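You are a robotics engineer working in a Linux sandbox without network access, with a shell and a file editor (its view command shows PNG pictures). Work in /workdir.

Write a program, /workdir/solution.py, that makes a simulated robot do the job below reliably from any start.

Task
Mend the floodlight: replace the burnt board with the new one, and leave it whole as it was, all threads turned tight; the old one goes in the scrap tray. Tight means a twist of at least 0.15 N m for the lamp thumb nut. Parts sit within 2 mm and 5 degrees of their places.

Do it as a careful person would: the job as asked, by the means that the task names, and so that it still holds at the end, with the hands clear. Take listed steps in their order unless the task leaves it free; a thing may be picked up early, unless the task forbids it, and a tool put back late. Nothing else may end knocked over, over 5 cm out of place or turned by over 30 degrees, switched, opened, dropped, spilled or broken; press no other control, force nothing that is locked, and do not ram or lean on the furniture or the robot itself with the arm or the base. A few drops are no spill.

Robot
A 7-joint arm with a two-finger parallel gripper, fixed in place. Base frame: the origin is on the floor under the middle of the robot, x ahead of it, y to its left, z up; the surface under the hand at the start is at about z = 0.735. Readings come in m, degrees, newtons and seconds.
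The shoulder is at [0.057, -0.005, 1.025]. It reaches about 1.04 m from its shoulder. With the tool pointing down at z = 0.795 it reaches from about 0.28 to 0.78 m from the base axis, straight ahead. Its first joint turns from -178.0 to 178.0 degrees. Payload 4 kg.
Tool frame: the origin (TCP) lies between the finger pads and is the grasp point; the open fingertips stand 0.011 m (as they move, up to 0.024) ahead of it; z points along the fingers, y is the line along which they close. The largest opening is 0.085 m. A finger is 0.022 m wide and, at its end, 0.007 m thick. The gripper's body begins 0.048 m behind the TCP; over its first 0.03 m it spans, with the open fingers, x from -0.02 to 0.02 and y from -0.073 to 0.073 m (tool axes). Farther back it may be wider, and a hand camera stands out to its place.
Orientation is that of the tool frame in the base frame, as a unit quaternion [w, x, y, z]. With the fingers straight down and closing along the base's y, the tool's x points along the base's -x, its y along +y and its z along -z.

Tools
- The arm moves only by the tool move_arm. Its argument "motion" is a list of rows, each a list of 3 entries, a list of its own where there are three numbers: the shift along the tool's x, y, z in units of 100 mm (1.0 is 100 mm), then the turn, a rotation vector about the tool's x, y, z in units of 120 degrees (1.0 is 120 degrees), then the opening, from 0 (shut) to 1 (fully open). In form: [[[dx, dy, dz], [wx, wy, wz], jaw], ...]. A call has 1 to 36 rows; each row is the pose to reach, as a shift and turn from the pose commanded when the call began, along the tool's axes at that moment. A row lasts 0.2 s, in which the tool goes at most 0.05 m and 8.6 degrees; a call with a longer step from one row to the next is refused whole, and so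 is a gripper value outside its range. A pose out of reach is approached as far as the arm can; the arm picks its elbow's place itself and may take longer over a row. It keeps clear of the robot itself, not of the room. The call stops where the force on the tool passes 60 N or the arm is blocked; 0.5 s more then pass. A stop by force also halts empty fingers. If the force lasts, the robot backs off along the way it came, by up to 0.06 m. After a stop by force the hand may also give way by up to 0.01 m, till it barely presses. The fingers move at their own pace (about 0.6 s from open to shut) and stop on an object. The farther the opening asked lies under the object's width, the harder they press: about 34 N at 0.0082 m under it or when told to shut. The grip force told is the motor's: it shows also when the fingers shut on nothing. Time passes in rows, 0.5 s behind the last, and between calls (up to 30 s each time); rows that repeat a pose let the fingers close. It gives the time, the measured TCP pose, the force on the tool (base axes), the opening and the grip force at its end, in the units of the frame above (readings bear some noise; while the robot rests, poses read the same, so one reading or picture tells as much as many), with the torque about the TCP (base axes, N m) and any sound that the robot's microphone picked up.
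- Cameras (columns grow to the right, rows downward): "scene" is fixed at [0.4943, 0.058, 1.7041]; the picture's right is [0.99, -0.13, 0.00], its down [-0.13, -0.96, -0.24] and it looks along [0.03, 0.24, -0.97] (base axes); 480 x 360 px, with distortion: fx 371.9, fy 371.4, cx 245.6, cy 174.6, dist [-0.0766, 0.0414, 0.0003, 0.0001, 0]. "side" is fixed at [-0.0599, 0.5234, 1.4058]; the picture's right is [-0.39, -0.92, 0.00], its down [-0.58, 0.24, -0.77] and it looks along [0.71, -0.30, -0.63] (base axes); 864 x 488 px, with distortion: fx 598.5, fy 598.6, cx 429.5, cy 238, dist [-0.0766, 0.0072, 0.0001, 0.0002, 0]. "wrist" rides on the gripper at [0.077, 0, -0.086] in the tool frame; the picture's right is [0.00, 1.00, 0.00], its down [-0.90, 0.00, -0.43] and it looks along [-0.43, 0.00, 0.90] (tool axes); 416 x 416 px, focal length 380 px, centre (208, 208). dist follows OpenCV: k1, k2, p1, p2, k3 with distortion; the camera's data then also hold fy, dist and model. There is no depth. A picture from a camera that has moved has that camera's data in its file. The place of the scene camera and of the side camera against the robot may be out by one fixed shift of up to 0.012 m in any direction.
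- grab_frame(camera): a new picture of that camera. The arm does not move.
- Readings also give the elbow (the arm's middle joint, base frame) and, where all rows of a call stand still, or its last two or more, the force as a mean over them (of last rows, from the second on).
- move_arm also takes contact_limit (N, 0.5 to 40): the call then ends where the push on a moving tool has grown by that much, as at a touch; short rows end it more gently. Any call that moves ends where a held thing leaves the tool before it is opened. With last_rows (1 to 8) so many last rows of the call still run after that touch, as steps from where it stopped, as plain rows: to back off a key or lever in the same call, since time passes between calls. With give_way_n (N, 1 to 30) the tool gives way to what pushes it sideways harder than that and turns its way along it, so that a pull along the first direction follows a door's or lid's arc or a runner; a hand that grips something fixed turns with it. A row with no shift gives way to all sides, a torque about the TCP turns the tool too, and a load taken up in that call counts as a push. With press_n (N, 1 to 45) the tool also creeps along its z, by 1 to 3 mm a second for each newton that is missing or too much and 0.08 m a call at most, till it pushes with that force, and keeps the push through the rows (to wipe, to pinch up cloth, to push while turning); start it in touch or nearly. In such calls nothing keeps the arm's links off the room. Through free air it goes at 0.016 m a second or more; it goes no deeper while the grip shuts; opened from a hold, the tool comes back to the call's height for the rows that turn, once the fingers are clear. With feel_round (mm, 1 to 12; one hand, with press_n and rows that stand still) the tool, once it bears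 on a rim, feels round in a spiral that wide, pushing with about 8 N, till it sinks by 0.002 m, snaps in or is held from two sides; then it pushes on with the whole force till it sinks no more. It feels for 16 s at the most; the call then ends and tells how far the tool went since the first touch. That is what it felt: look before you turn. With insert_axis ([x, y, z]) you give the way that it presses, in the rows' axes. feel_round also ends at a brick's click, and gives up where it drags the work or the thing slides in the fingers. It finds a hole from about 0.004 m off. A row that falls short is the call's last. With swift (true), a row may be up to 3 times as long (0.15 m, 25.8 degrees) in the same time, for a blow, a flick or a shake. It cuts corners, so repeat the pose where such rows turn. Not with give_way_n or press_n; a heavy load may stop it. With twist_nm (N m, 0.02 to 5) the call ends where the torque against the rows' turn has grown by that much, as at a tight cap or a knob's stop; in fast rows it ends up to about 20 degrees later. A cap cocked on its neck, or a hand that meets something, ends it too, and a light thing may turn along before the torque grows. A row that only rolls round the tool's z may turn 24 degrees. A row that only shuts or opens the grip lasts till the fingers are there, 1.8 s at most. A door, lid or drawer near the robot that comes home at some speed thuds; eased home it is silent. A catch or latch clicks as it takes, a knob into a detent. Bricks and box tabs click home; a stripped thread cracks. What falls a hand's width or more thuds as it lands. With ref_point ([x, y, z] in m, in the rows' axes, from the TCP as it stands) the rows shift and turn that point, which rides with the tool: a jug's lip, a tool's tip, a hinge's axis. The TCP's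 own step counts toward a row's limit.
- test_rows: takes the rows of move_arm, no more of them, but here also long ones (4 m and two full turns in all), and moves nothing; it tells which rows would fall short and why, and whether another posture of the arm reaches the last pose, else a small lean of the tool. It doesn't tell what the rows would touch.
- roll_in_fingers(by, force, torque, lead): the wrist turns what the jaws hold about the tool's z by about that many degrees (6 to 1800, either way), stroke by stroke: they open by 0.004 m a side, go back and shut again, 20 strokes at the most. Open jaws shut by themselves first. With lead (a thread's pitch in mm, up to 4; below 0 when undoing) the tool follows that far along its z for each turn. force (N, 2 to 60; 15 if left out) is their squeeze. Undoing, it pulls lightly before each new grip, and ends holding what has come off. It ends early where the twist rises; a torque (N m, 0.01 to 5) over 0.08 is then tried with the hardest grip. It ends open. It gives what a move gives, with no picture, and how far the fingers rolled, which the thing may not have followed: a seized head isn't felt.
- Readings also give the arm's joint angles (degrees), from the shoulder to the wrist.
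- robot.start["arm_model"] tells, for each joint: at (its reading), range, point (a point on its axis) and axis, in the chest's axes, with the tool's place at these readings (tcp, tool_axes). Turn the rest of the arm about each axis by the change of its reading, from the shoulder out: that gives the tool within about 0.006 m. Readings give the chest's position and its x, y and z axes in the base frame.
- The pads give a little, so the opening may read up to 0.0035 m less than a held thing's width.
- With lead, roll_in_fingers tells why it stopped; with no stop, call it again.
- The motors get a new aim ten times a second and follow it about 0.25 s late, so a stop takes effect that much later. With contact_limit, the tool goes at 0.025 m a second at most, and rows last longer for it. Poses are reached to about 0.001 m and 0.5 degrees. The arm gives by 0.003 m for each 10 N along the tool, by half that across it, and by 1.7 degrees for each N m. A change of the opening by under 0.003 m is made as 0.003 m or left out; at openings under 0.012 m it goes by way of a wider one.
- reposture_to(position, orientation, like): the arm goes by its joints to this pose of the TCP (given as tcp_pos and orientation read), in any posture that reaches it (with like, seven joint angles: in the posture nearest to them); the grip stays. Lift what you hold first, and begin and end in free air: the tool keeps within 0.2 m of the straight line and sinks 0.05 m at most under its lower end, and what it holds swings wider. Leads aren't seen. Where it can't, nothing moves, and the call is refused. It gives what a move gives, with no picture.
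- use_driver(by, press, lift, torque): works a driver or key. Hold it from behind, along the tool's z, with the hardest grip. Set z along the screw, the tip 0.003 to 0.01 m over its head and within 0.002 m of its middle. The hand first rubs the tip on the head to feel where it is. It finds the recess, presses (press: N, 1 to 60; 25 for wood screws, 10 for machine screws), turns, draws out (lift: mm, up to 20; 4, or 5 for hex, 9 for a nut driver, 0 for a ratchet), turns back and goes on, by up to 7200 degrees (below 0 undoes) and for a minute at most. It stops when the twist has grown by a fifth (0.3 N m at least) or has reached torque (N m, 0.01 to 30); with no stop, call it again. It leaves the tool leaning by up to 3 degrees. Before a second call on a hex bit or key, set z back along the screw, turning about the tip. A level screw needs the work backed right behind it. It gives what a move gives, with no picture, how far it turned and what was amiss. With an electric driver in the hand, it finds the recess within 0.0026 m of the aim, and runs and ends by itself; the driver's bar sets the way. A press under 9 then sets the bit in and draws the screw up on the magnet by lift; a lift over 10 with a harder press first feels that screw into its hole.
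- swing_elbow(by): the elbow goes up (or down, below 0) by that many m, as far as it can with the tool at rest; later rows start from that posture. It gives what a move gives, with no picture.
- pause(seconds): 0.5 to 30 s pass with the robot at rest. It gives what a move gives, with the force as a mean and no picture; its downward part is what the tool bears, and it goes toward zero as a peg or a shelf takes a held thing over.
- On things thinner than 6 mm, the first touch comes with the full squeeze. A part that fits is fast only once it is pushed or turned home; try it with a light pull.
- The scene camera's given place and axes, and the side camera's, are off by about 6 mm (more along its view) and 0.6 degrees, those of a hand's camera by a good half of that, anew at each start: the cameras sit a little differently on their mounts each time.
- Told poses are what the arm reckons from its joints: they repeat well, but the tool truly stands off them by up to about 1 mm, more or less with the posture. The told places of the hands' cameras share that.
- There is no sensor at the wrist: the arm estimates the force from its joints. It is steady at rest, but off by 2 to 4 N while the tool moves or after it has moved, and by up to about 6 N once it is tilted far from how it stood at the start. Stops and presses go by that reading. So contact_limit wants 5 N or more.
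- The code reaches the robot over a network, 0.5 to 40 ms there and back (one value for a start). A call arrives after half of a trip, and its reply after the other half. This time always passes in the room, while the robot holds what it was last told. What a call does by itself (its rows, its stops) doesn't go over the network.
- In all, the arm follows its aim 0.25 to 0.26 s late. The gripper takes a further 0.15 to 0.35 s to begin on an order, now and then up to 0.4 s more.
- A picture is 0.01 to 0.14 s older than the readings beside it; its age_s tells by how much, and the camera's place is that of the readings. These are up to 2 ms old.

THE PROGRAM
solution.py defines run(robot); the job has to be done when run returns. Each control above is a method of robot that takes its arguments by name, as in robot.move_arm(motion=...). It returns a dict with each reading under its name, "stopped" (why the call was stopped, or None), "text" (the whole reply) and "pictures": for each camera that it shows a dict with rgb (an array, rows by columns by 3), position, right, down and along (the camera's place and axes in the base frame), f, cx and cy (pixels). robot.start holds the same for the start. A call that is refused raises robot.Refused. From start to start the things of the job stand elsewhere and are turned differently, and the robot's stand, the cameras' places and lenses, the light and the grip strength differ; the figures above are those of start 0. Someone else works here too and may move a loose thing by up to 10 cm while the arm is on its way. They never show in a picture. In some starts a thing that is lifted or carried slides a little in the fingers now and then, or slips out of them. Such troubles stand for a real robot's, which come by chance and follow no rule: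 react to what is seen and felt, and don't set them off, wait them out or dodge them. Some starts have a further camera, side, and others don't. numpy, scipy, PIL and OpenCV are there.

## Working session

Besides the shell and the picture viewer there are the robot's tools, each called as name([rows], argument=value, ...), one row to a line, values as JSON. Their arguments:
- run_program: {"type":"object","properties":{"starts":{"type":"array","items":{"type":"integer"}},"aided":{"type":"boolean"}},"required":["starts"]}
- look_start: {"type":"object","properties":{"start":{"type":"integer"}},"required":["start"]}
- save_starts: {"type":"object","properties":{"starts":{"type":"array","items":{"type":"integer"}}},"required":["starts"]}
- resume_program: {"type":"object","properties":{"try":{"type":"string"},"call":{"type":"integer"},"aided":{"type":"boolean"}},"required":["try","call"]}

Start 0 reads:
time: 0.0
tcp_pos: [0.4502, 0.0937, 1.1183]
orientation: [0.0, 0.0, 1.0, 0.0]
contact_force: [0.0, 0.0, 0.0]
wrist_torque: [0.0, 0.0, 0.0]
grip_width: 0.0851
finger_force: 0.1
joint angles: [-31.7, 25.3, -71.9, 78.1, 24.0, 93.2, 143.0]
elbow: [0.203, -0.0998, 1.4081]
chest position: [0.0001, 0.0001, 1.0247]
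chest axes: [[1.0, 0.0, 0.0], [0.0, 1.0, 0.0], [0.0, 0.0, 1.0]]
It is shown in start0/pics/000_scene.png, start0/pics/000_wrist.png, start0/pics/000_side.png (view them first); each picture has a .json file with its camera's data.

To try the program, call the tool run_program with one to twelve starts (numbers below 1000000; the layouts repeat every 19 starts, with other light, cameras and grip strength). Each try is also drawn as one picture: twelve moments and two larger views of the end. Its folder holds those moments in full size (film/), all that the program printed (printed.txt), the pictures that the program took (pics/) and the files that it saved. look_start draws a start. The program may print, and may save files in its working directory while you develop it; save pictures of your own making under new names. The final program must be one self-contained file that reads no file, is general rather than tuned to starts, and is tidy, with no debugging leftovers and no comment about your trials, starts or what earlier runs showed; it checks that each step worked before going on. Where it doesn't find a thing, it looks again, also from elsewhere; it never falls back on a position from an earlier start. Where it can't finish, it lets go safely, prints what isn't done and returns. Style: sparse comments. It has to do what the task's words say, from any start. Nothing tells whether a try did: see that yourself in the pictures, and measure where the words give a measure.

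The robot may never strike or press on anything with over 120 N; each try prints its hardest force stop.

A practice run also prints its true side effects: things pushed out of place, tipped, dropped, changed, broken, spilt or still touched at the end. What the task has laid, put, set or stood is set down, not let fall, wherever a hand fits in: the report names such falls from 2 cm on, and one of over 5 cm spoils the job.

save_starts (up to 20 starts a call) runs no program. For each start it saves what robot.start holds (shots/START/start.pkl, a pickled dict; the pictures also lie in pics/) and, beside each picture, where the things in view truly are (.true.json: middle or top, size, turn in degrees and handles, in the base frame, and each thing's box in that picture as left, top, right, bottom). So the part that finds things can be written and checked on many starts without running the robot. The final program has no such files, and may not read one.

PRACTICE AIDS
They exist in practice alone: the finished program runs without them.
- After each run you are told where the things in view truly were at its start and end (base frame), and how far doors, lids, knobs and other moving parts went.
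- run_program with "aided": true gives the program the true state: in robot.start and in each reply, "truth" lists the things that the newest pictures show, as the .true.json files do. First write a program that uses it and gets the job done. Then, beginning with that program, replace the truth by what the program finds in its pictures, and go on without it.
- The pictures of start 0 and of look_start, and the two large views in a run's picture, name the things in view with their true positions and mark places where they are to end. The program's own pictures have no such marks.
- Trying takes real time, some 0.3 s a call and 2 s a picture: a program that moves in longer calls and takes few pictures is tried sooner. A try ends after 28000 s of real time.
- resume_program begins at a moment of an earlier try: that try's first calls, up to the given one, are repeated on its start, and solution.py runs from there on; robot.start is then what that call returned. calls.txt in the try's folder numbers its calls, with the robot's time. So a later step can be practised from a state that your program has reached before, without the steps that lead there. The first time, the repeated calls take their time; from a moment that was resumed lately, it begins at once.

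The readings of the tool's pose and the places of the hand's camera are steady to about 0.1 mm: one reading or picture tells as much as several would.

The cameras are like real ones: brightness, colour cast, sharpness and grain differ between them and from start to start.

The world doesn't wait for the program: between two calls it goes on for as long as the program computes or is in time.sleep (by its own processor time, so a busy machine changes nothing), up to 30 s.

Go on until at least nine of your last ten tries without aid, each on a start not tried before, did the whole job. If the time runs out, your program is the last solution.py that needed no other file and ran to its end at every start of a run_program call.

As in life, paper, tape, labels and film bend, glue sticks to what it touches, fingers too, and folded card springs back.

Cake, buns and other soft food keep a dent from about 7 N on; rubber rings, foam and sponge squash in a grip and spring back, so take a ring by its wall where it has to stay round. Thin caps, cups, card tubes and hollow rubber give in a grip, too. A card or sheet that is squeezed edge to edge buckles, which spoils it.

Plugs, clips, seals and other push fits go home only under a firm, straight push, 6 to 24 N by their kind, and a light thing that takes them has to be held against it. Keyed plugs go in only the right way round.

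```bash
cd /workdir; ls -laR . | head -50; cat start0/pics/*.json; nproc; free -g; python3 -c "import cv2, scipy, numpy; print(cv2.__version__, scipy.__version__, numpy.__version__)"
```

```text
.:
total 16
drwxr-xr-x  4 agent agent 4096 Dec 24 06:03 .
drwxr-xr-x 22 root  root  4096 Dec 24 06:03 ..
drwxr-xr-x  2 agent agent 4096 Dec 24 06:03 pics
drwxr-xr-x  3 agent agent 4096 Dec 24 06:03 start0

./pics:
total 8
drwxr-xr-x 2 agent agent 4096 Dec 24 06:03 .
drwxr-xr-x 4 agent agent 4096 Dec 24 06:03 ..

./start0:
total 12
drwxr-xr-x 3 agent agent 4096 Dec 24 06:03 .
drwxr-xr-x 4 agent agent 4096 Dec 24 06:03 ..
drwxr-xr-x 2 agent agent 4096 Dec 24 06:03 pics

./start0/pics:
total 972
drwxr-xr-x 2 agent agent   4096 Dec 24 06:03 .
drwxr-xr-x 3 agent agent   4096 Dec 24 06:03 ..
-rw-r--r-- 1 agent agent    273 Jan  1  1970 000_scene.json
-rw-r--r-- 1 agent agent 243902 Jan  1  1970 000_scene.png
-rw-r--r-- 1 agent agent    278 Jan  1  1970 000_side.json
-rw-r--r-- 1 agent agent 529726 Jan  1  1970 000_side.png
-rw-r--r-- 1 agent agent    194 Jan  1  1970 000_wrist.json
-rw-r--r-- 1 agent agent 194533 Jan  1  1970 000_wrist.png
{"position": [0.4943, 0.058, 1.7041], "right": [0.9909, -0.1344, 0.0], "down": [-0.1304, -0.9612, -0.2429], "along": [0.0326, 0.2407, -0.97], "f": 371.9, "cx": 245.6, "cy": 174.6, "fy": 371.4, "dist": [-0.0766, 0.0414, 0.0003, 0.0001, 0], "model": "radial", "age_s": 0.034}{"position": [-0.0599, 0.5234, 1.4058], "right": [-0.3862, -0.9224, 0.0], "down": [-0.5842, 0.2446, -0.7739], "along": [0.7138, -0.2989, -0.6333], "f": 598.5, "cx": 429.5, "cy": 238.0, "fy": 598.6, "dist": [-0.0766, 0.0072, 0.0001, 0.0002, 0], "model": "radial", "age_s": 0.034}{"position": [0.3735, 0.0938, 1.2037], "right": [-0.0014, 1.0, 0.0004], "down": [0.9031, 0.0011, 0.4293],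 "along": [0.4293, 0.001, -0.9031], "f": 379.8, "cx": 208.0, "cy": 208.0, "age_s": 0.043}2
               total        used        free      shared  buff/cache   available
Mem:               3           0           3           0           0           3
Swap:              0           0           0
4.12.0 1.16.1 2.3.5
```

View /workdir/start0/pics/000_scene.png

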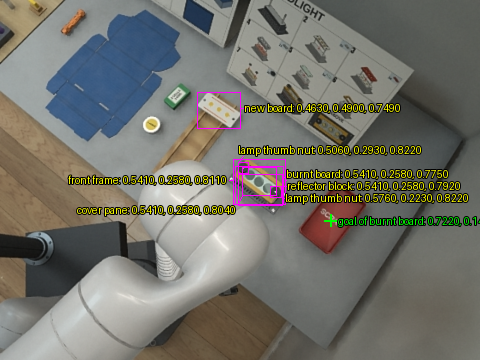

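View /workdir/start0/pics/000_wrist.png

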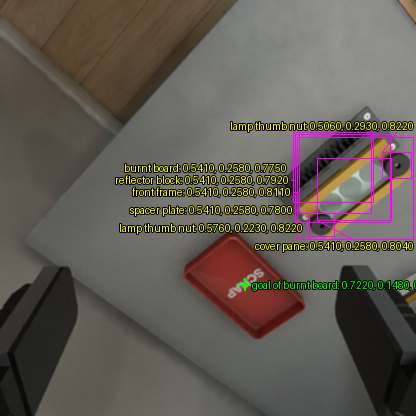

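View /workdir/start0/pics/000_side.png

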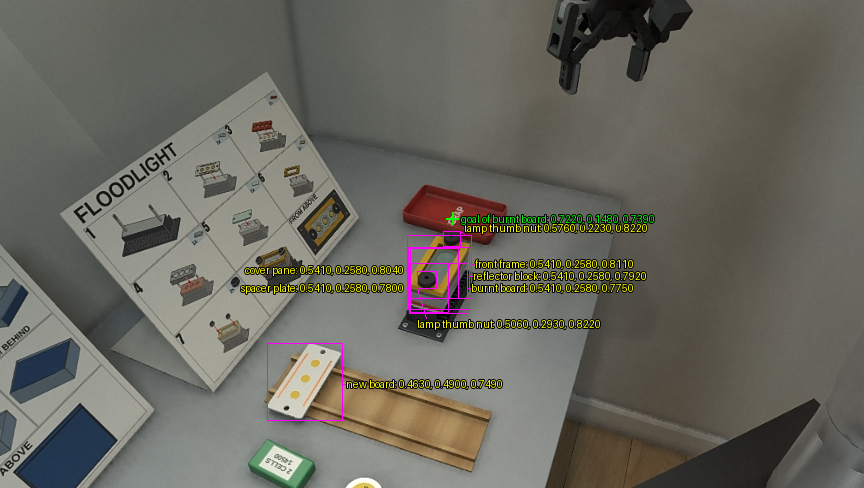

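save_starts(starts=[0,1,2,3,4,5,6,7,8,9,10,11,12,13,14,15,16,17,18])

```text
shots/0: start.pkl, pics/000_scene.true.json, pics/000_wrist.true.json, pics/000_side.true.json
shots/1: start.pkl, pics/000_scene.true.json, pics/000_wrist.true.json, pics/000_side.true.json
shots/2: start.pkl, pics/000_scene.true.json, pics/000_wrist.true.json, pics/000_side.true.json
shots/3: start.pkl, pics/000_scene.true.json, pics/000_wrist.true.json, pics/000_side.true.json
shots/4: start.pkl, pics/000_scene.true.json, pics/000_wrist.true.json, pics/000_side.true.json
shots/5: start.pkl, pics/000_scene.true.json, pics/000_wrist.true.json, pics/000_side.true.json
shots/6: start.pkl, pics/000_scene.true.json, pics/000_wrist.true.json, pics/000_side.true.json
shots/7: start.pkl, pics/000_scene.true.json, pics/000_wrist.true.json, pics/000_side.true.json
shots/8: start.pkl, pics/000_scene.true.json, pics/000_wrist.true.json, pics/000_side.true.json
shots/9: start.pkl, pics/000_scene.true.json, pics/000_wrist.true.json, pics/000_side.true.json
shots/10: start.pkl, pics/000_scene.true.json, pics/000_wrist.true.json, pics/000_side.true.json
shots/11: start.pkl, pics/000_scene.true.json, pics/000_wrist.true.json, pics/000_side.true.json
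shots/12: start.pkl, pics/000_scene.true.json, pics/000_wrist.true.json, pics/000_side.true.json
shots/13: start.pkl, pics/000_scene.true.json, pics/000_wrist.true.json, pics/000_side.true.json
shots/14: start.pkl, pics/000_scene.true.json, pics/000_wrist.true.json, pics/000_side.true.json
shots/15: start.pkl, pics/000_scene.true.json, pics/000_wrist.true.json, pics/000_side.true.json
shots/16: start.pkl, pics/000_scene.true.json, pics/000_wrist.true.json, pics/000_side.true.json
shots/17: start.pkl, pics/000_scene.true.json, pics/000_wrist.true.json, pics/000_side.true.json
shots/18: start.pkl, pics/000_scene.true.json, pics/000_wrist.true.json, pics/000_side.true.json
```

```bash
cd /workdir; ls shots/0 shots/0/pics; for c in scene wrist side; do python3 -m json.tool --compact shots/0/pics/000_$c.true.json; done; python3 -c "
import pickle
d=pickle.load(open('shots/0/start.pkl','rb'))
for k,v in d.items():
    if k=='pictures':
        for c,p in v.items():
            print(c,{a:(b if a!='rgb' else b.shape) for a,b in p.items()})
    else: print(k,v)
"
```

```text
shots/0:
pics
start.pkl

shots/0/pics:
000_scene.json
000_scene.png
000_scene.true.json
000_side.json
000_side.png
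000_side.true.json
000_wrist.json
000_wrist.png
000_wrist.true.json
{"time_s":0.0,"things":[{"name":"new board","centre":[0.463,0.49,0.749],"size":[0.116,0.052,0.003],"yaw":-43.0,"tilt":0,"foot_top_z":[0.747,0.75],"box":[197,92,240,128]},{"name":"spacer plate","centre":[0.541,0.258,0.78],"size":[0.116,0.048,0.007],"yaw":-45.0,"tilt":0,"foot_top_z":[0.776,0.783]},{"name":"reflector block","centre":[0.541,0.258,0.792],"size":[0.116,0.054,0.018],"yaw":-45.0,"tilt":0,"foot_top_z":[0.783,0.801],"box":[235,166,283,204]},{"name":"cover pane","centre":[0.541,0.258,0.804],"size":[0.116,0.05,0.006],"yaw":-45.0,"tilt":0,"foot_top_z":[0.801,0.807],"box":[242,167,276,195]},{"name":"front frame","centre":[0.541,0.258,0.811],"size":[0.116,0.056,0.008],"yaw":-45.0,"tilt":0,"foot_top_z":[0.807,0.815],"box":[233,159,285,204]},{"name":"lamp thumb nut","centre":[0.506,0.293,0.822],"size":[0.025,0.025,0.014],"yaw":-45.0,"tilt":0,"foot_top_z":[0.815,0.829],"box":[238,162,248,173]},{"name":"lamp thumb nut","centre":[0.576,0.223,0.822],"size":[0.025,0.025,0.014],"yaw":-45.0,"tilt":0,"foot_top_z":[0.815,0.829],"box":[270,186,281,197]},{"name":"burnt board","centre":[0.541,0.258,0.775],"size":[0.116,0.052,0.003],"yaw":-45.0,"tilt":0,"foot_top_z":[0.773,0.776],"box":[238,174,282,205]},{"name":"scrap tray","top":[0.722,0.148,0.739],"size":[0.092,0.162],"yaw":-47.0}]}
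{"time_s":0.0,"things":[{"name":"new board","centre":[0.463,0.49,0.749],"size":[0.116,0.052,0.003],"yaw":-43.0,"tilt":0,"foot_top_z":[0.747,0.75]},{"name":"spacer plate","centre":[0.541,0.258,0.78],"size":[0.116,0.048,0.007],"yaw":-45.0,"tilt":0,"foot_top_z":[0.776,0.783],"box":[299,134,371,213]},{"name":"reflector block","centre":[0.541,0.258,0.792],"size":[0.116,0.054,0.018],"yaw":-45.0,"tilt":0,"foot_top_z":[0.783,0.801],"box":[295,134,390,222]},{"name":"cover pane","centre":[0.541,0.258,0.804],"size":[0.116,0.05,0.006],"yaw":-45.0,"tilt":0,"foot_top_z":[0.801,0.807],"box":[317,158,391,220]},{"name":"front frame","centre":[0.541,0.258,0.811],"size":[0.116,0.056,0.008],"yaw":-45.0,"tilt":0,"foot_top_z":[0.807,0.815],"box":[297,137,413,239]},{"name":"lamp thumb nut","centre":[0.506,0.293,0.822],"size":[0.025,0.025,0.014],"yaw":-45.0,"tilt":0,"foot_top_z":[0.815,0.829],"box":[382,152,411,178]},{"name":"lamp thumb nut","centre":[0.576,0.223,0.822],"size":[0.025,0.025,0.014],"yaw":-45.0,"tilt":0,"foot_top_z":[0.815,0.829],"box":[309,213,334,236]},{"name":"burnt board","centre":[0.541,0.258,0.775],"size":[0.116,0.052,0.003],"yaw":-45.0,"tilt":0,"foot_top_z":[0.773,0.776],"box":[293,132,373,202]},{"name":"scrap tray","top":[0.722,0.148,0.739],"size":[0.092,0.162],"yaw":-47.0}]}
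{"time_s":0.0,"things":[{"name":"new board","centre":[0.463,0.49,0.749],"size":[0.116,0.052,0.003],"yaw":-43.0,"tilt":0,"foot_top_z":[0.747,0.75],"box":[267,343,342,420]},{"name":"spacer plate","centre":[0.541,0.258,0.78],"size":[0.116,0.048,0.007],"yaw":-45.0,"tilt":0,"foot_top_z":[0.776,0.783],"box":[410,263,448,312]},{"name":"reflector block","centre":[0.541,0.258,0.792],"size":[0.116,0.054,0.018],"yaw":-45.0,"tilt":0,"foot_top_z":[0.783,0.801],"box":[408,247,469,309]},{"name":"cover pane","centre":[0.541,0.258,0.804],"size":[0.116,0.05,0.006],"yaw":-45.0,"tilt":0,"foot_top_z":[0.801,0.807],"box":[410,248,458,298]},{"name":"front frame","centre":[0.541,0.258,0.811],"size":[0.116,0.056,0.008],"yaw":-45.0,"tilt":0,"foot_top_z":[0.807,0.815],"box":[407,235,471,298]},{"name":"lamp thumb nut","centre":[0.506,0.293,0.822],"size":[0.025,0.025,0.014],"yaw":-45.0,"tilt":0,"foot_top_z":[0.815,0.829],"box":[417,271,436,288]},{"name":"lamp thumb nut","centre":[0.576,0.223,0.822],"size":[0.025,0.025,0.014],"yaw":-45.0,"tilt":0,"foot_top_z":[0.815,0.829],"box":[443,231,460,246]},{"name":"burnt board","centre":[0.541,0.258,0.775],"size":[0.116,0.052,0.003],"yaw":-45.0,"tilt":0,"foot_top_z":[0.773,0.776],"box":[409,263,467,313]},{"name":"scrap tray","top":[0.722,0.148,0.739],"size":[0.092,0.162],"yaw":-47.0}]}
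stopped None
text time: 0.0
tcp_pos: [0.4502, 0.0937, 1.1183]
orientation: [0.0, 0.0, 1.0, 0.0]
contact_force: [0.0, 0.0, 0.0]
wrist_torque: [0.0, 0.0, 0.0]
grip_width: 0.0851
finger_force: 0.1
joint angles: [-31.7, 25.3, -71.9, 78.1, 24.0, 93.2, 143.0]
elbow: [0.203, -0.0998, 1.4081]
chest position: [0.0001, 0.0001, 1.0247]
chest axes: [[1.0, 0.0, 0.0], [0.0, 1.0, 0.0], [0.0, 0.0, 1.0]]
time 0.0
tcp_pos [0.4502, 0.0937, 1.1183]
orientation [0.0, 0.0, 1.0, 0.0]
contact_force [0.0, 0.0, 0.0]
wrist_torque [0.0, 0.0, 0.0]
grip_width 0.0851
finger_force 0.1
joint angles [-31.7, 25.3, -71.9, 78.1, 24.0, 93.2, 143.0]
elbow [0.203, -0.0998, 1.4081]
chest position [0.0001, 0.0001, 1.0247]
chest axes [[1.0, 0.0, 0.0], [0.0, 1.0, 0.0], [0.0, 0.0, 1.0]]
scene {'position': array([0.4943, 0.058 , 1.7041]), 'right': array([ 0.9909, -0.1344,  0.    ]), 'down': array([-0.1304, -0.9612, -0.2429]), 'along': array([ 0.0326,  0.2407, -0.97  ]), 'f': 371.9, 'cx': 245.6, 'cy': 174.6, 'fy': 371.4, 'dist': array([-0.0766,  0.0414,  0.0003,  0.0001,  0.    ]), 'model': 'radial', 'age_s': 0.034, 'rgb': (360, 480, 3)}
wrist {'position': array([0.3735, 0.0938, 1.2037]), 'right': array([-1.4e-03,  1.0e+00,  4.0e-04]), 'down': array([0.9031, 0.0011, 0.4293]), 'along': array([ 0.4293,  0.001 , -0.9031]), 'f': 379.8, 'cx': 208.0, 'cy': 208.0, 'age_s': 0.043, 'rgb': (416, 416, 3)}
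side {'position': array([-0.0599,  0.5234,  1.4058]), 'right': array([-0.3862, -0.9224,  0.    ]), 'down': array([-0.5842,  0.2446, -0.7739]), 'along': array([ 0.7138, -0.2989, -0.6333]), 'f': 598.5, 'cx': 429.5, 'cy': 238.0, 'fy': 598.6, 'dist': array([-0.0766,  0.0072,  0.0001,  0.0002,  0.    ]), 'model': 'radial', 'age_s': 0.034, 'rgb': (488, 864, 3)}
arm_model {'at': [-31.7, 25.29, -71.85, 78.15, 24.01, 93.18, 143.04], 'range': [[-175.0, 175.0], [-126.0, 126.0], [-175.0, 175.0], [2.0, 145.0], [-175.0, 175.0], [-117.0, 117.0], [-175.0, 175.0]], 'point': [[0.06, 0.0, -0.1284], [0.0572, -0.0046, 0.0], [0.1303, -0.0572, 0.1902], [0.2031, -0.0999, 0.383], [0.3658, 0.0298, 0.3972], [0.4502, 0.0935, 0.403], [0.4501, 0.0936, 0.2356]], 'axis': [[0.0, 0.0, 1.0], [0.5255, 0.8508, 0.0], [-0.3634, 0.2245, -0.9042], [-0.5673, 0.7165, 0.4059], [-0.7978, -0.6003, -0.0555], [-0.6012, 0.7991, -0.0003], [-0.0001, 0.0003, 1.0]], 'slides': [False, False, False, False, False, False, False], 'tcp': [0.4502, 0.0936, 0.0935], 'tool_axes': [[-1.0, -0.0001, -0.0001], [-0.0001, 1.0, -0.0003], [0.0001, -0.0003, -1.0]]}
```

```bash
cd /workdir; cat > summ.py <<'E'
import pickle, json, sys, os
import numpy as np
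for s in sorted(int(x) for x in os.listdir('shots')):
    d=pickle.load(open(f'shots/{s}/start.pkl','rb'))
    print('==',s,d['tcp_pos'],d['orientation'],d['joint angles'],d['chest position'],list(d['pictures']), d['pictures']['wrist']['rgb'].shape, d['pictures']['wrist']['f'], d['pictures']['scene']['position'])
    t=json.load(open(f'shots/{s}/pics/000_scene.true.json'))
    for th in t['things']:
        print('   ',th['name'],th.get('centre',th.get('top')),th['size'],th['yaw'],th.get('foot_top_z'), 'B' if 'box' in th else '')
E
python3 summ.py
```

```text
== 0 [0.4502, 0.0937, 1.1183] [0.0, 0.0, 1.0, 0.0] [-31.7, 25.3, -71.9, 78.1, 24.0, 93.2, 143.0] [0.0001, 0.0001, 1.0247] ['scene', 'wrist', 'side'] (416, 416, 3) 379.8 [0.4943 0.058  1.7041]
    new board [0.463, 0.49, 0.749] [0.116, 0.052, 0.003] -43.0 [0.747, 0.75] B
    spacer plate [0.541, 0.258, 0.78] [0.116, 0.048, 0.007] -45.0 [0.776, 0.783] 
    reflector block [0.541, 0.258, 0.792] [0.116, 0.054, 0.018] -45.0 [0.783, 0.801] B
    cover pane [0.541, 0.258, 0.804] [0.116, 0.05, 0.006] -45.0 [0.801, 0.807] B
    front frame [0.541, 0.258, 0.811] [0.116, 0.056, 0.008] -45.0 [0.807, 0.815] B
    lamp thumb nut [0.506, 0.293, 0.822] [0.025, 0.025, 0.014] -45.0 [0.815, 0.829] B
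    lamp thumb nut [0.576, 0.223, 0.822] [0.025, 0.025, 0.014] -45.0 [0.815, 0.829] B
    burnt board [0.541, 0.258, 0.775] [0.116, 0.052, 0.003] -45.0 [0.773, 0.776] B
    scrap tray [0.722, 0.148, 0.739] [0.092, 0.162] -47.0 None 
== 1 [0.3051, 0.3438, 1.0729] [0.0, 0.0, 1.0, 0.0] [54.1, 15.4, -0.3, 83.4, 0.1, 81.2, 125.6] [0.0001, -0.0001, 1.0249] ['scene', 'wrist', 'side'] (416, 416, 3) 379.8 [ 0.5691 -0.0407  1.6482]
    new board [0.524, 0.519, 0.749] [0.116, 0.052, 0.003] -33.0 [0.747, 0.75] B
    spacer plate [0.576, 0.293, 0.78] [0.116, 0.048, 0.007] -45.0 [0.776, 0.783] 
    reflector block [0.576, 0.293, 0.792] [0.116, 0.054, 0.018] -45.0 [0.783, 0.801] B
    cover pane [0.576, 0.293, 0.804] [0.116, 0.05, 0.006] -45.0 [0.801, 0.807] B
    front frame [0.576, 0.293, 0.811] [0.116, 0.056, 0.008] -45.0 [0.807, 0.815] B
    lamp thumb nut [0.541, 0.329, 0.822] [0.025, 0.025, 0.014] -45.0 [0.815, 0.829] B
    lamp thumb nut [0.612, 0.258, 0.822] [0.025, 0.025, 0.014] -45.0 [0.815, 0.829] B
    burnt board [0.576, 0.293, 0.775] [0.116, 0.052, 0.003] -45.0 [0.773, 0.776] B
    scrap tray [0.643, 0.116, 0.739] [0.092, 0.162] -62.0 None 
    o-ring tin [0.308, 0.506, 0.744] [0.049, 0.049, 0.018] -37.0 [0.735, 0.753] B
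    ribbed parts rest [0.467, 0.431, 0.741] [0.09, 0.29, 0.012] -33.0 [0.735, 0.747] BTraceback (most recent call last):
  File "/workdir/summ.py", line 8, in <module>
    print('   ',th['name'],th.get('centre',th.get('top')),th['size'],th['yaw'],th.get('foot_top_z'), 'B' if 'box' in th else '')
                                                          ~~^^^^^^^^
KeyError: 'size'
```

```bash
cd /workdir; mkdir -p v; python3 -c "
import cv2,pickle,numpy as np
ims=[]
for s in range(19):
    d=pickle.load(open(f'shots/{s}/start.pkl','rb'))
    im=d['pictures']['scene']['rgb'][:,:,::-1].copy()
    cv2.putText(im,str(s),(5,25),0,1,(0,255,255),2)
    ims.append(cv2.resize(im,(480,360)))
ims.append(ims[0]*0)
cv2.imwrite('v/sc_a.png',np.vstack([np.hstack(ims[i*4:i*4+4]) for i in range(3)]))
cv2.imwrite('v/sc_b.png',np.vstack([np.hstack(ims[i*4:i*4+4]) for i in range(3,5)]))
d=pickle.load(open(f'shots/0/start.pkl','rb'))
im=d['pictures']['side']['rgb'][:,:,::-1]
cv2.imwrite('v/card.png',cv2.resize(im[60:440,40:540],None,fx=3,fy=3,interpolation=cv2.INTER_CUBIC))
"
```

```text
(no output)
```

View /workdir/v/sc_a.png

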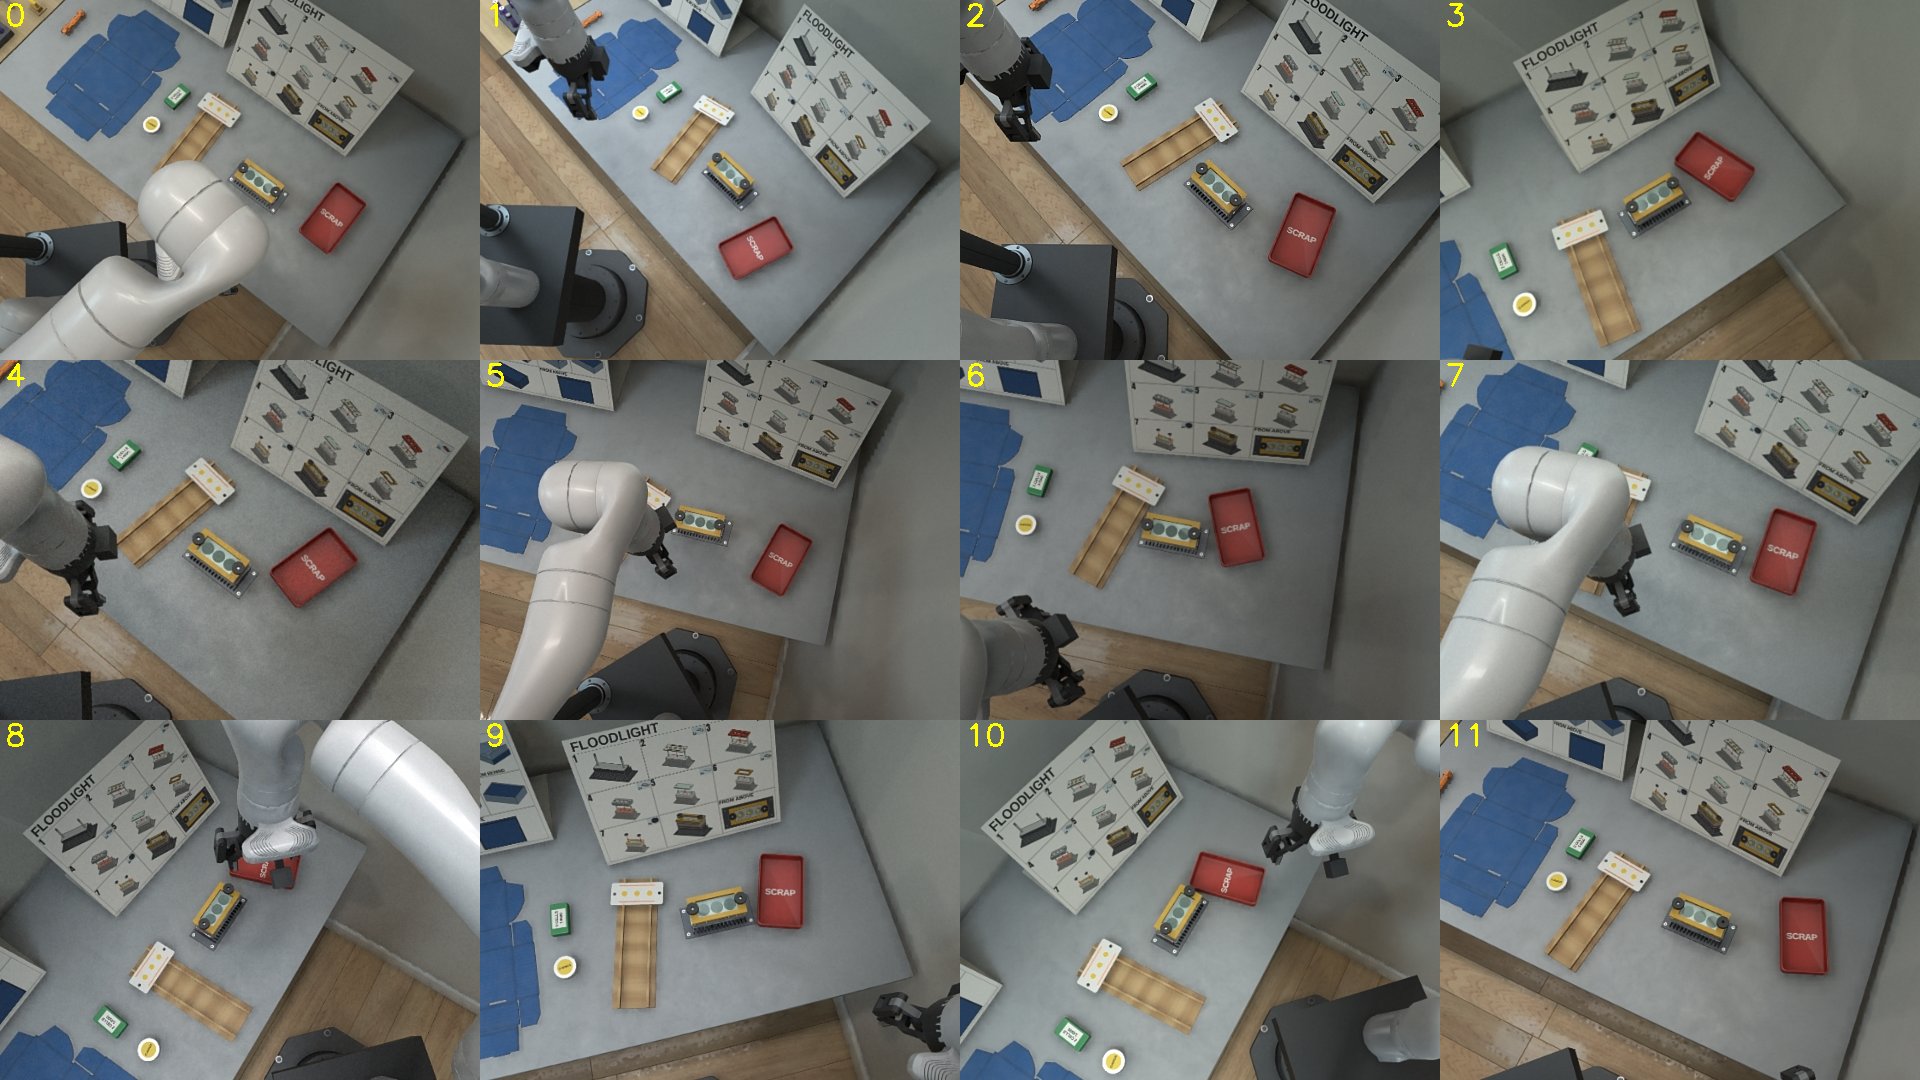

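View /workdir/v/card.png

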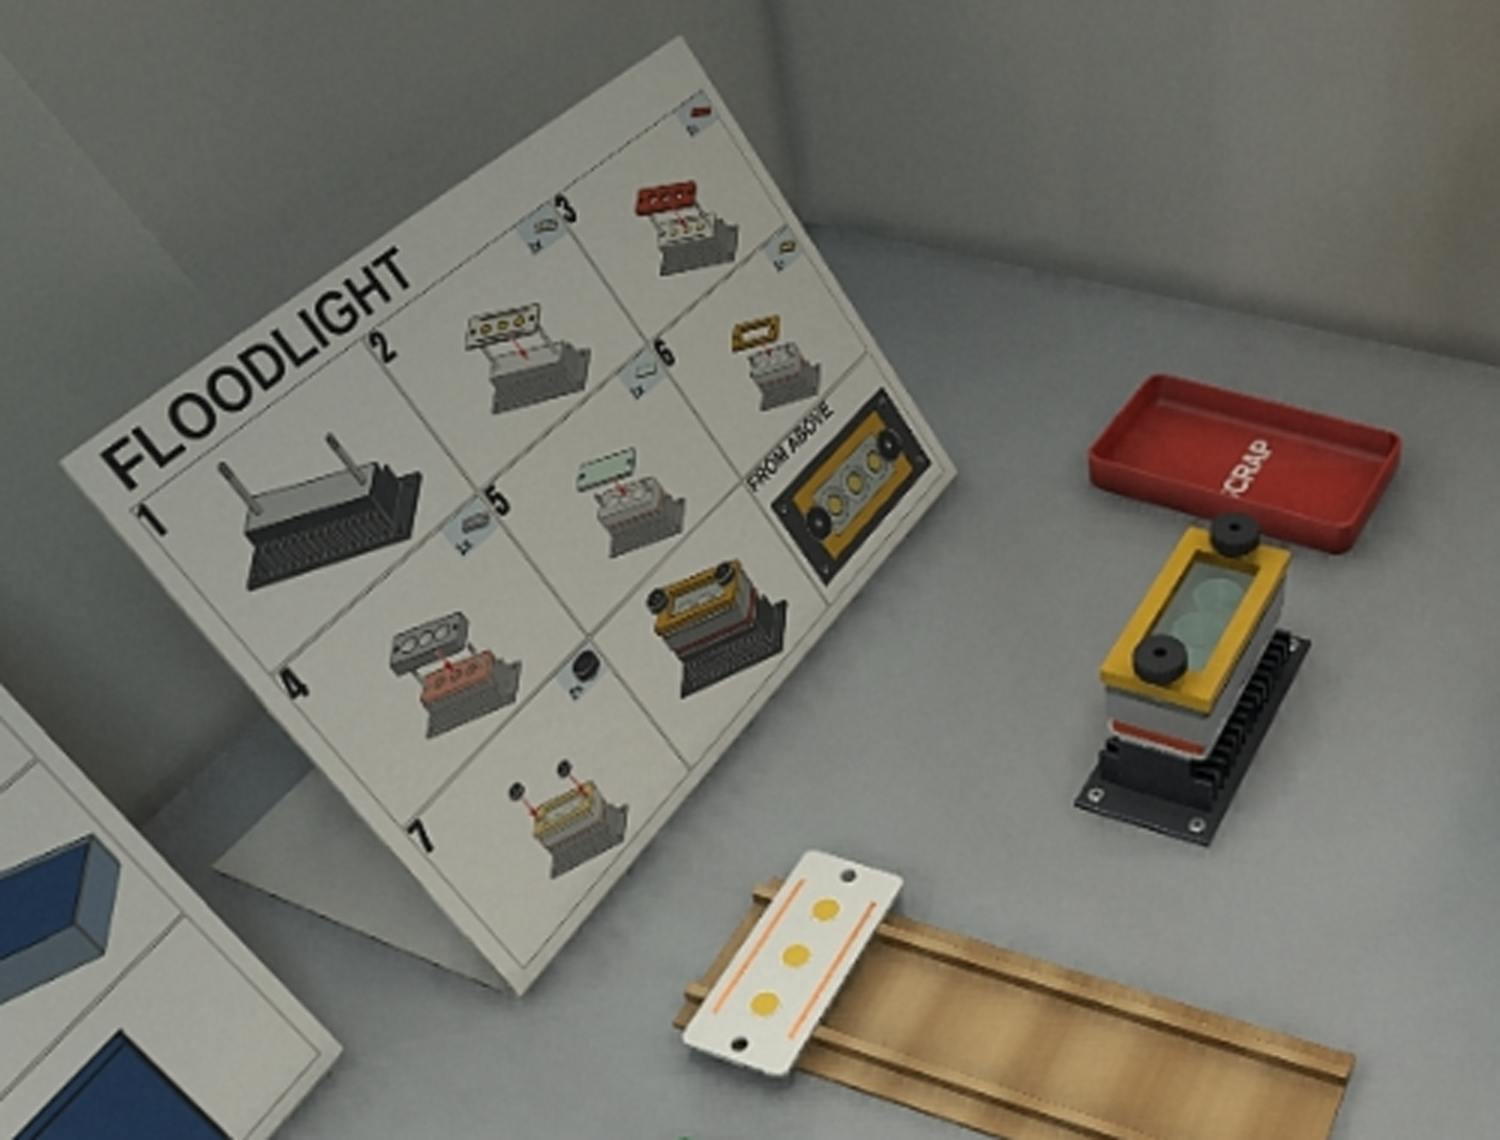

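```bash
cd /workdir; cat > summ.py <<'E'
import pickle, json, sys, os
import numpy as np
for s in sorted(int(x) for x in os.listdir('shots')):
    d=pickle.load(open(f'shots/{s}/start.pkl','rb'))
    print('==',s,d['tcp_pos'],d['orientation'],d['joint angles'],d['chest position'][2],list(d['pictures']), d['pictures']['wrist']['rgb'].shape, d['pictures']['wrist']['f'], d['pictures']['scene']['position'])
    t=json.load(open(f'shots/{s}/pics/000_scene.true.json'))
    o=''
    for th in t['things']:
        if th['name'] in ('new board','front frame','scrap tray','ribbed parts rest'):
            o+=f" | {th['name']} {th.get('centre',th.get('top'))} {th.get('yaw')}"
    print(o)
E
python3 summ.py; python3 -m json.tool --compact shots/1/pics/000_scene.true.json
```

```text
== 0 [0.4502, 0.0937, 1.1183] [0.0, 0.0, 1.0, 0.0] [-31.7, 25.3, -71.9, 78.1, 24.0, 93.2, 143.0] 1.0247 ['scene', 'wrist', 'side'] (416, 416, 3) 379.8 [0.4943 0.058  1.7041]
 | new board [0.463, 0.49, 0.749] -43.0 | front frame [0.541, 0.258, 0.811] -45.0 | scrap tray [0.722, 0.148, 0.739] -47.0
== 1 [0.3051, 0.3438, 1.0729] [0.0, 0.0, 1.0, 0.0] [54.1, 15.4, -0.3, 83.4, 0.1, 81.2, 125.6] 1.0249 ['scene', 'wrist', 'side'] (416, 416, 3) 379.8 [ 0.5691 -0.0407  1.6482]
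 | new board [0.524, 0.519, 0.749] -33.0 | front frame [0.576, 0.293, 0.811] -45.0 | scrap tray [0.643, 0.116, 0.739] -62.0 | ribbed parts rest [0.467, 0.431, 0.741] -33.0
== 2 [0.1097, 0.3597, 1.0976] [0.0, 0.0, 1.0, 0.0] [81.5, 7.0, -0.5, 89.5, 0.1, 83.6, 98.0] 1.0247 ['scene', 'wrist', 'side'] (416, 416, 3) 379.8 [0.3811 0.0325 1.6712]
 | new board [0.396, 0.522, 0.749] -55.0 | front frame [0.4, 0.329, 0.811] -45.0 | scrap tray [0.585, 0.237, 0.739] -25.0 | ribbed parts rest [0.31, 0.462, 0.741] -55.0
== 3 [0.139, 0.4382, 1.0223] [0.0, 0.0, 1.0, 0.0] [78.1, 20.0, -2.1, 86.3, 0.7, 73.7, 99.7] 1.0247 ['scene', 'wrist', 'side'] (416, 416, 3) 379.8 [0.2173 0.2006 1.7191]
 | new board [0.453, 0.476, 0.749] -54.0 | front frame [0.541, 0.329, 0.811] -45.0 | scrap tray [0.668, 0.216, 0.739] -24.0 | ribbed parts rest [0.368, 0.414, 0.741] -54.0
== 4 [0.2984, 0.3304, 1.0626] [0.0, 0.0, 1.0, 0.0] [53.6, 13.7, -0.5, 87.7, 0.1, 78.7, 125.9] 1.0247 ['scene', 'wrist', 'side'] (416, 416, 3) 379.8 [0.4803 0.1379 1.6834]
 | new board [0.47, 0.595, 0.749] -55.0 | front frame [0.47, 0.4, 0.811] -45.0 | scrap tray [0.667, 0.364, 0.739] -61.0 | ribbed parts rest [0.385, 0.534, 0.741] -55.0
== 5 [0.2962, 0.3534, 1.0434] [0.0, 0.0, 1.0, 0.0] [55.6, 16.6, -0.6, 87.3, 0.2, 76.2, 123.8] 1.0248 ['scene', 'wrist', 'side'] (416, 416, 3) 379.8 [0.3633 0.1877 1.7024]
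 | new board [0.321, 0.552, 0.749] -65.0 | front frame [0.4, 0.4, 0.811] -45.0 | scrap tray [0.531, 0.214, 0.739] -62.0 | ribbed parts rest [0.226, 0.507, 0.741] -65.0 | scrap tray [0.531, 0.214, 0.747] -62.0
== 6 [0.2025, 0.3171, 1.1029] [0.0, 0.0, 1.0, 0.001] [65.5, 4.7, -0.1, 91.1, 0.0, 84.2, 114.4] 1.0248 ['scene', 'wrist', 'side'] (416, 416, 3) 379.8 [0.3873 0.237  1.6882]
 | new board [0.433, 0.581, 0.749] -62.0 | front frame [0.435, 0.435, 0.811] -45.0 | scrap tray [0.565, 0.373, 0.739] -23.0 | ribbed parts rest [0.34, 0.532, 0.741] -62.0
== 7 [0.2953, 0.3528, 1.0397] [-0.001, 0.0, 1.0, 0.0] [54.6, 16.6, -2.0, 87.9, 0.5, 75.5, 123.4] 1.0247 ['scene', 'wrist', 'side'] (416, 416, 3) 379.8 [0.3543 0.2059 1.6886]
 | new board [0.345, 0.601, 0.749] -40.0 | front frame [0.47, 0.4, 0.811] -45.0 | scrap tray [0.614, 0.331, 0.739] -41.0 | ribbed parts rest [0.277, 0.521, 0.741] -40.0 | scrap tray [0.614, 0.331, 0.747] -41.0
== 8 [0.4989, 0.1704, 1.1142] [0.0, 0.0, 1.0, 0.0] [1.5, 25.3, -33.9, 65.7, 13.8, 92.8, 147.9] 1.0248 ['scene', 'wrist', 'side'] (416, 416, 3) 379.8 [0.2402 0.2637 1.6593]
 | new board [0.453, 0.436, 0.749] -44.0 | front frame [0.541, 0.258, 0.811] -45.0 | scrap tray [0.652, 0.113, 0.739] -27.0 | scrap tray [0.652, 0.113, 0.747] -27.0 | ribbed parts rest [0.38, 0.361, 0.741] -44.0
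== 9 [0.4457, -0.1115, 1.0961] [0.0, -0.001, 1.0, 0.0] [-2.4, 12.1, 17.9, 83.9, -3.7, 84.6, -159.7] 1.0248 ['scene', 'wrist', 'side'] (416, 416, 3) 379.8 [0.2993 0.0843 1.6964]
 | new board [0.489, 0.436, 0.749] -57.0 | front frame [0.541, 0.258, 0.811] -45.0 | scrap tray [0.663, 0.167, 0.739] -62.0
== 10 [0.404, 0.138, 1.0446] [0.0, 0.0, 1.0, 0.0] [-22.9, 17.1, -58.1, 95.2, 14.9, 76.0, 142.3] 1.0248 ['scene', 'wrist', 'side'] (416, 416, 3) 379.8 [0.1394 0.3847 1.6805]
 | new board [0.378, 0.568, 0.749] -42.0 | front frame [0.435, 0.364, 0.811] -45.0 | scrap tray [0.507, 0.226, 0.739] -32.0 | scrap tray [0.507, 0.226, 0.747] -32.0
== 11 [0.485, -0.0301, 1.0863] [0.001, 0.001, 1.0, 0.0] [-47.4, 33.0, -76.8, 79.1, 32.0, 92.0, 154.2] 1.0248 ['scene', 'wrist', 'side'] (416, 416, 3) 379.8 [0.3627 0.0823 1.7119]
 | new board [0.389, 0.547, 0.749] -53.0 | front frame [0.506, 0.364, 0.811] -45.0 | scrap tray [0.709, 0.261, 0.739] -24.0
== 12 [0.238, 0.3934, 1.0637] [0.0, 0.0, 1.0, 0.0] [65.0, 16.9, -0.7, 83.0, 0.2, 80.1, 114.3] 1.0248 ['scene', 'wrist', 'side'] (416, 416, 3) 379.8 [0.5176 0.3175 1.6809]
 | new board [0.395, 0.629, 0.749] -26.0 | front frame [0.47, 0.4, 0.811] -45.0 | scrap tray [0.573, 0.301, 0.739] -52.0 | ribbed parts rest [0.35, 0.534, 0.741] -26.0
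== 13 [0.2439, 0.366, 1.0504] [0.0, -0.001, 1.0, 0.0] [61.3, 14.3, -2.4, 89.1, 0.6, 76.6, 116.3] 1.0248 ['scene', 'wrist', 'side'] (416, 416, 3) 379.8 [ 0.3014 -0.1715  2.0162]
 | new board [0.502, 0.453, 0.749] -58.0 | front frame [0.506, 0.293, 0.811] -45.0 | scrap tray [0.539, 0.144, 0.739] 89.0 | ribbed parts rest [0.413, 0.398, 0.741] -58.0
== 14 [0.4593, 0.0055, 1.1193] [0.0, 0.001, 1.0, 0.001] [127.5, -36.1, 84.1, 81.4, 36.6, 100.3, 142.7] 1.0248 ['scene', 'wrist', 'side'] (416, 416, 3) 379.8 [0.3942 0.1066 1.7244]
 | new board [0.429, 0.593, 0.749] -40.0 | front frame [0.506, 0.435, 0.811] -45.0 | scrap tray [0.587, 0.314, 0.739] -42.0
== 15 [0.1244, 0.4429, 1.0512] [0.0, -0.001, 1.0, 0.001] [79.7, 19.4, -2.6, 81.9, 0.8, 78.7, 97.8] 1.0246 ['scene', 'wrist', 'side'] (416, 416, 3) 379.8 [0.359  0.1447 1.6913]
 | new board [0.458, 0.596, 0.749] -41.0 | front frame [0.506, 0.435, 0.811] -45.0 | scrap tray [0.695, 0.304, 0.739] -46.0 | ribbed parts rest [0.388, 0.517, 0.741] -41.0
== 16 [0.4655, 0.0645, 1.0614] [0.0, -0.002, 1.0, -0.001] [-30.5, 23.3, -58.4, 85.9, 20.0, 81.9, 151.6] 1.0248 ['scene', 'wrist', 'side'] (416, 416, 3) 379.8 [0.4454 0.2467 1.7236]
 | new board [0.501, 0.526, 0.749] -37.0 | front frame [0.612, 0.329, 0.811] -45.0 | scrap tray [0.715, 0.214, 0.739] -60.0 | scrap tray [0.715, 0.214, 0.747] -60.0
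== 17 [0.4782, 0.1312, 1.0742] [0.0, 0.0, 1.0, 0.0] [-14.5, 24.4, -49.5, 79.1, 18.4, 84.8, 145.9] 1.0247 ['scene', 'wrist', 'side'] (416, 416, 3) 379.8 [0.592  0.1974 1.684 ]
 | new board [0.465, 0.643, 0.749] -35.0 | front frame [0.541, 0.47, 0.811] -45.0 | scrap tray [0.689, 0.32, 0.739] -98.0 | scrap tray [0.689, 0.32, 0.747] -98.0
== 18 [0.4455, 0.1146, 1.0553] [0.0, 0.0, 1.0, 0.0] [-27.0, 24.4, -64.2, 88.3, 22.1, 81.2, 141.3] 1.0249 ['scene', 'wrist', 'side'] (416, 416, 3) 379.8 [0.4672 0.1754 1.6906]
 | new board [0.39, 0.409, 0.749] -62.0 | front frame [0.47, 0.258, 0.811] -45.0 | scrap tray [0.607, 0.177, 0.739] -42.0 | scrap tray [0.607, 0.177, 0.747] -42.0 | ribbed parts rest [0.297, 0.36, 0.741] -62.0
{"time_s":0.0,"things":[{"name":"new board","centre":[0.524,0.519,0.749],"size":[0.116,0.052,0.003],"yaw":-33.0,"tilt":0,"foot_top_z":[0.747,0.75],"box":[214,95,254,126]},{"name":"spacer plate","centre":[0.576,0.293,0.78],"size":[0.116,0.048,0.007],"yaw":-45.0,"tilt":0,"foot_top_z":[0.776,0.783]},{"name":"reflector block","centre":[0.576,0.293,0.792],"size":[0.116,0.054,0.018],"yaw":-45.0,"tilt":0,"foot_top_z":[0.783,0.801],"box":[228,158,273,198]},{"name":"cover pane","centre":[0.576,0.293,0.804],"size":[0.116,0.05,0.006],"yaw":-45.0,"tilt":0,"foot_top_z":[0.801,0.807],"box":[236,159,272,195]},{"name":"front frame","centre":[0.576,0.293,0.811],"size":[0.116,0.056,0.008],"yaw":-45.0,"tilt":0,"foot_top_z":[0.807,0.815],"box":[227,150,274,195]},{"name":"lamp thumb nut","centre":[0.541,0.329,0.822],"size":[0.025,0.025,0.014],"yaw":-45.0,"tilt":0,"foot_top_z":[0.815,0.829],"box":[232,153,242,162]},{"name":"lamp thumb nut","centre":[0.612,0.258,0.822],"size":[0.025,0.025,0.014],"yaw":-45.0,"tilt":0,"foot_top_z":[0.815,0.829],"box":[259,179,270,189]},{"name":"burnt board","centre":[0.576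,0.293,0.775],"size":[0.116,0.052,0.003],"yaw":-45.0,"tilt":0,"foot_top_z":[0.773,0.776],"box":[229,168,272,199]},{"name":"scrap tray","top":[0.643,0.116,0.739],"size":[0.092,0.162],"yaw":-62.0},{"name":"o-ring tin","centre":[0.308,0.506,0.744],"size":[0.049,0.049,0.018],"yaw":-37.0,"tilt":0,"foot_top_z":[0.735,0.753],"box":[152,106,170,122]},{"name":"ribbed parts rest","centre":[0.467,0.431,0.741],"size":[0.09,0.29,0.012],"yaw":-33.0,"tilt":0,"foot_top_z":[0.735,0.747],"box":[170,96,253,185]},{"name":"blue shipping box right front ear","centre":[0.194,0.519,0.736],"handles":[[0.175,0.505,0.736]],"moves":"turns","axis":[-0.71,0.71,0.0],"pivot":[0.215,0.539,0.736],"now":-0.0,"shut_open":[90.0,0.0],"box":[115,102,137,120]},{"name":"blue shipping box right side","centre":[0.256,0.58,0.736],"moves":"turns","axis":[-0.71,-0.71,0.0],"pivot":[0.239,0.597,0.736],"now":0.0,"shut_open":[90.0,0.0],"box":[128,78,167,110]},{"name":"spare cell case","centre":[0.385,0.583,0.744],"size":[0.04,0.072,0.019],"yaw":-49.0,"tilt":0,"foot_top_z":[0.735,0.754],"box":[176,81,202,104]},{"name":"blue shipping box right back ear","centre":[0.316,0.641,0.736],"handles":[[0.328,0.658,0.736]],"moves":"turns","axis":[0.71,-0.71,0.0],"pivot":[0.298,0.621,0.736],"now":0.0,"shut_open":[90.0,0.0],"box":[159,70,179,87]}]}
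```

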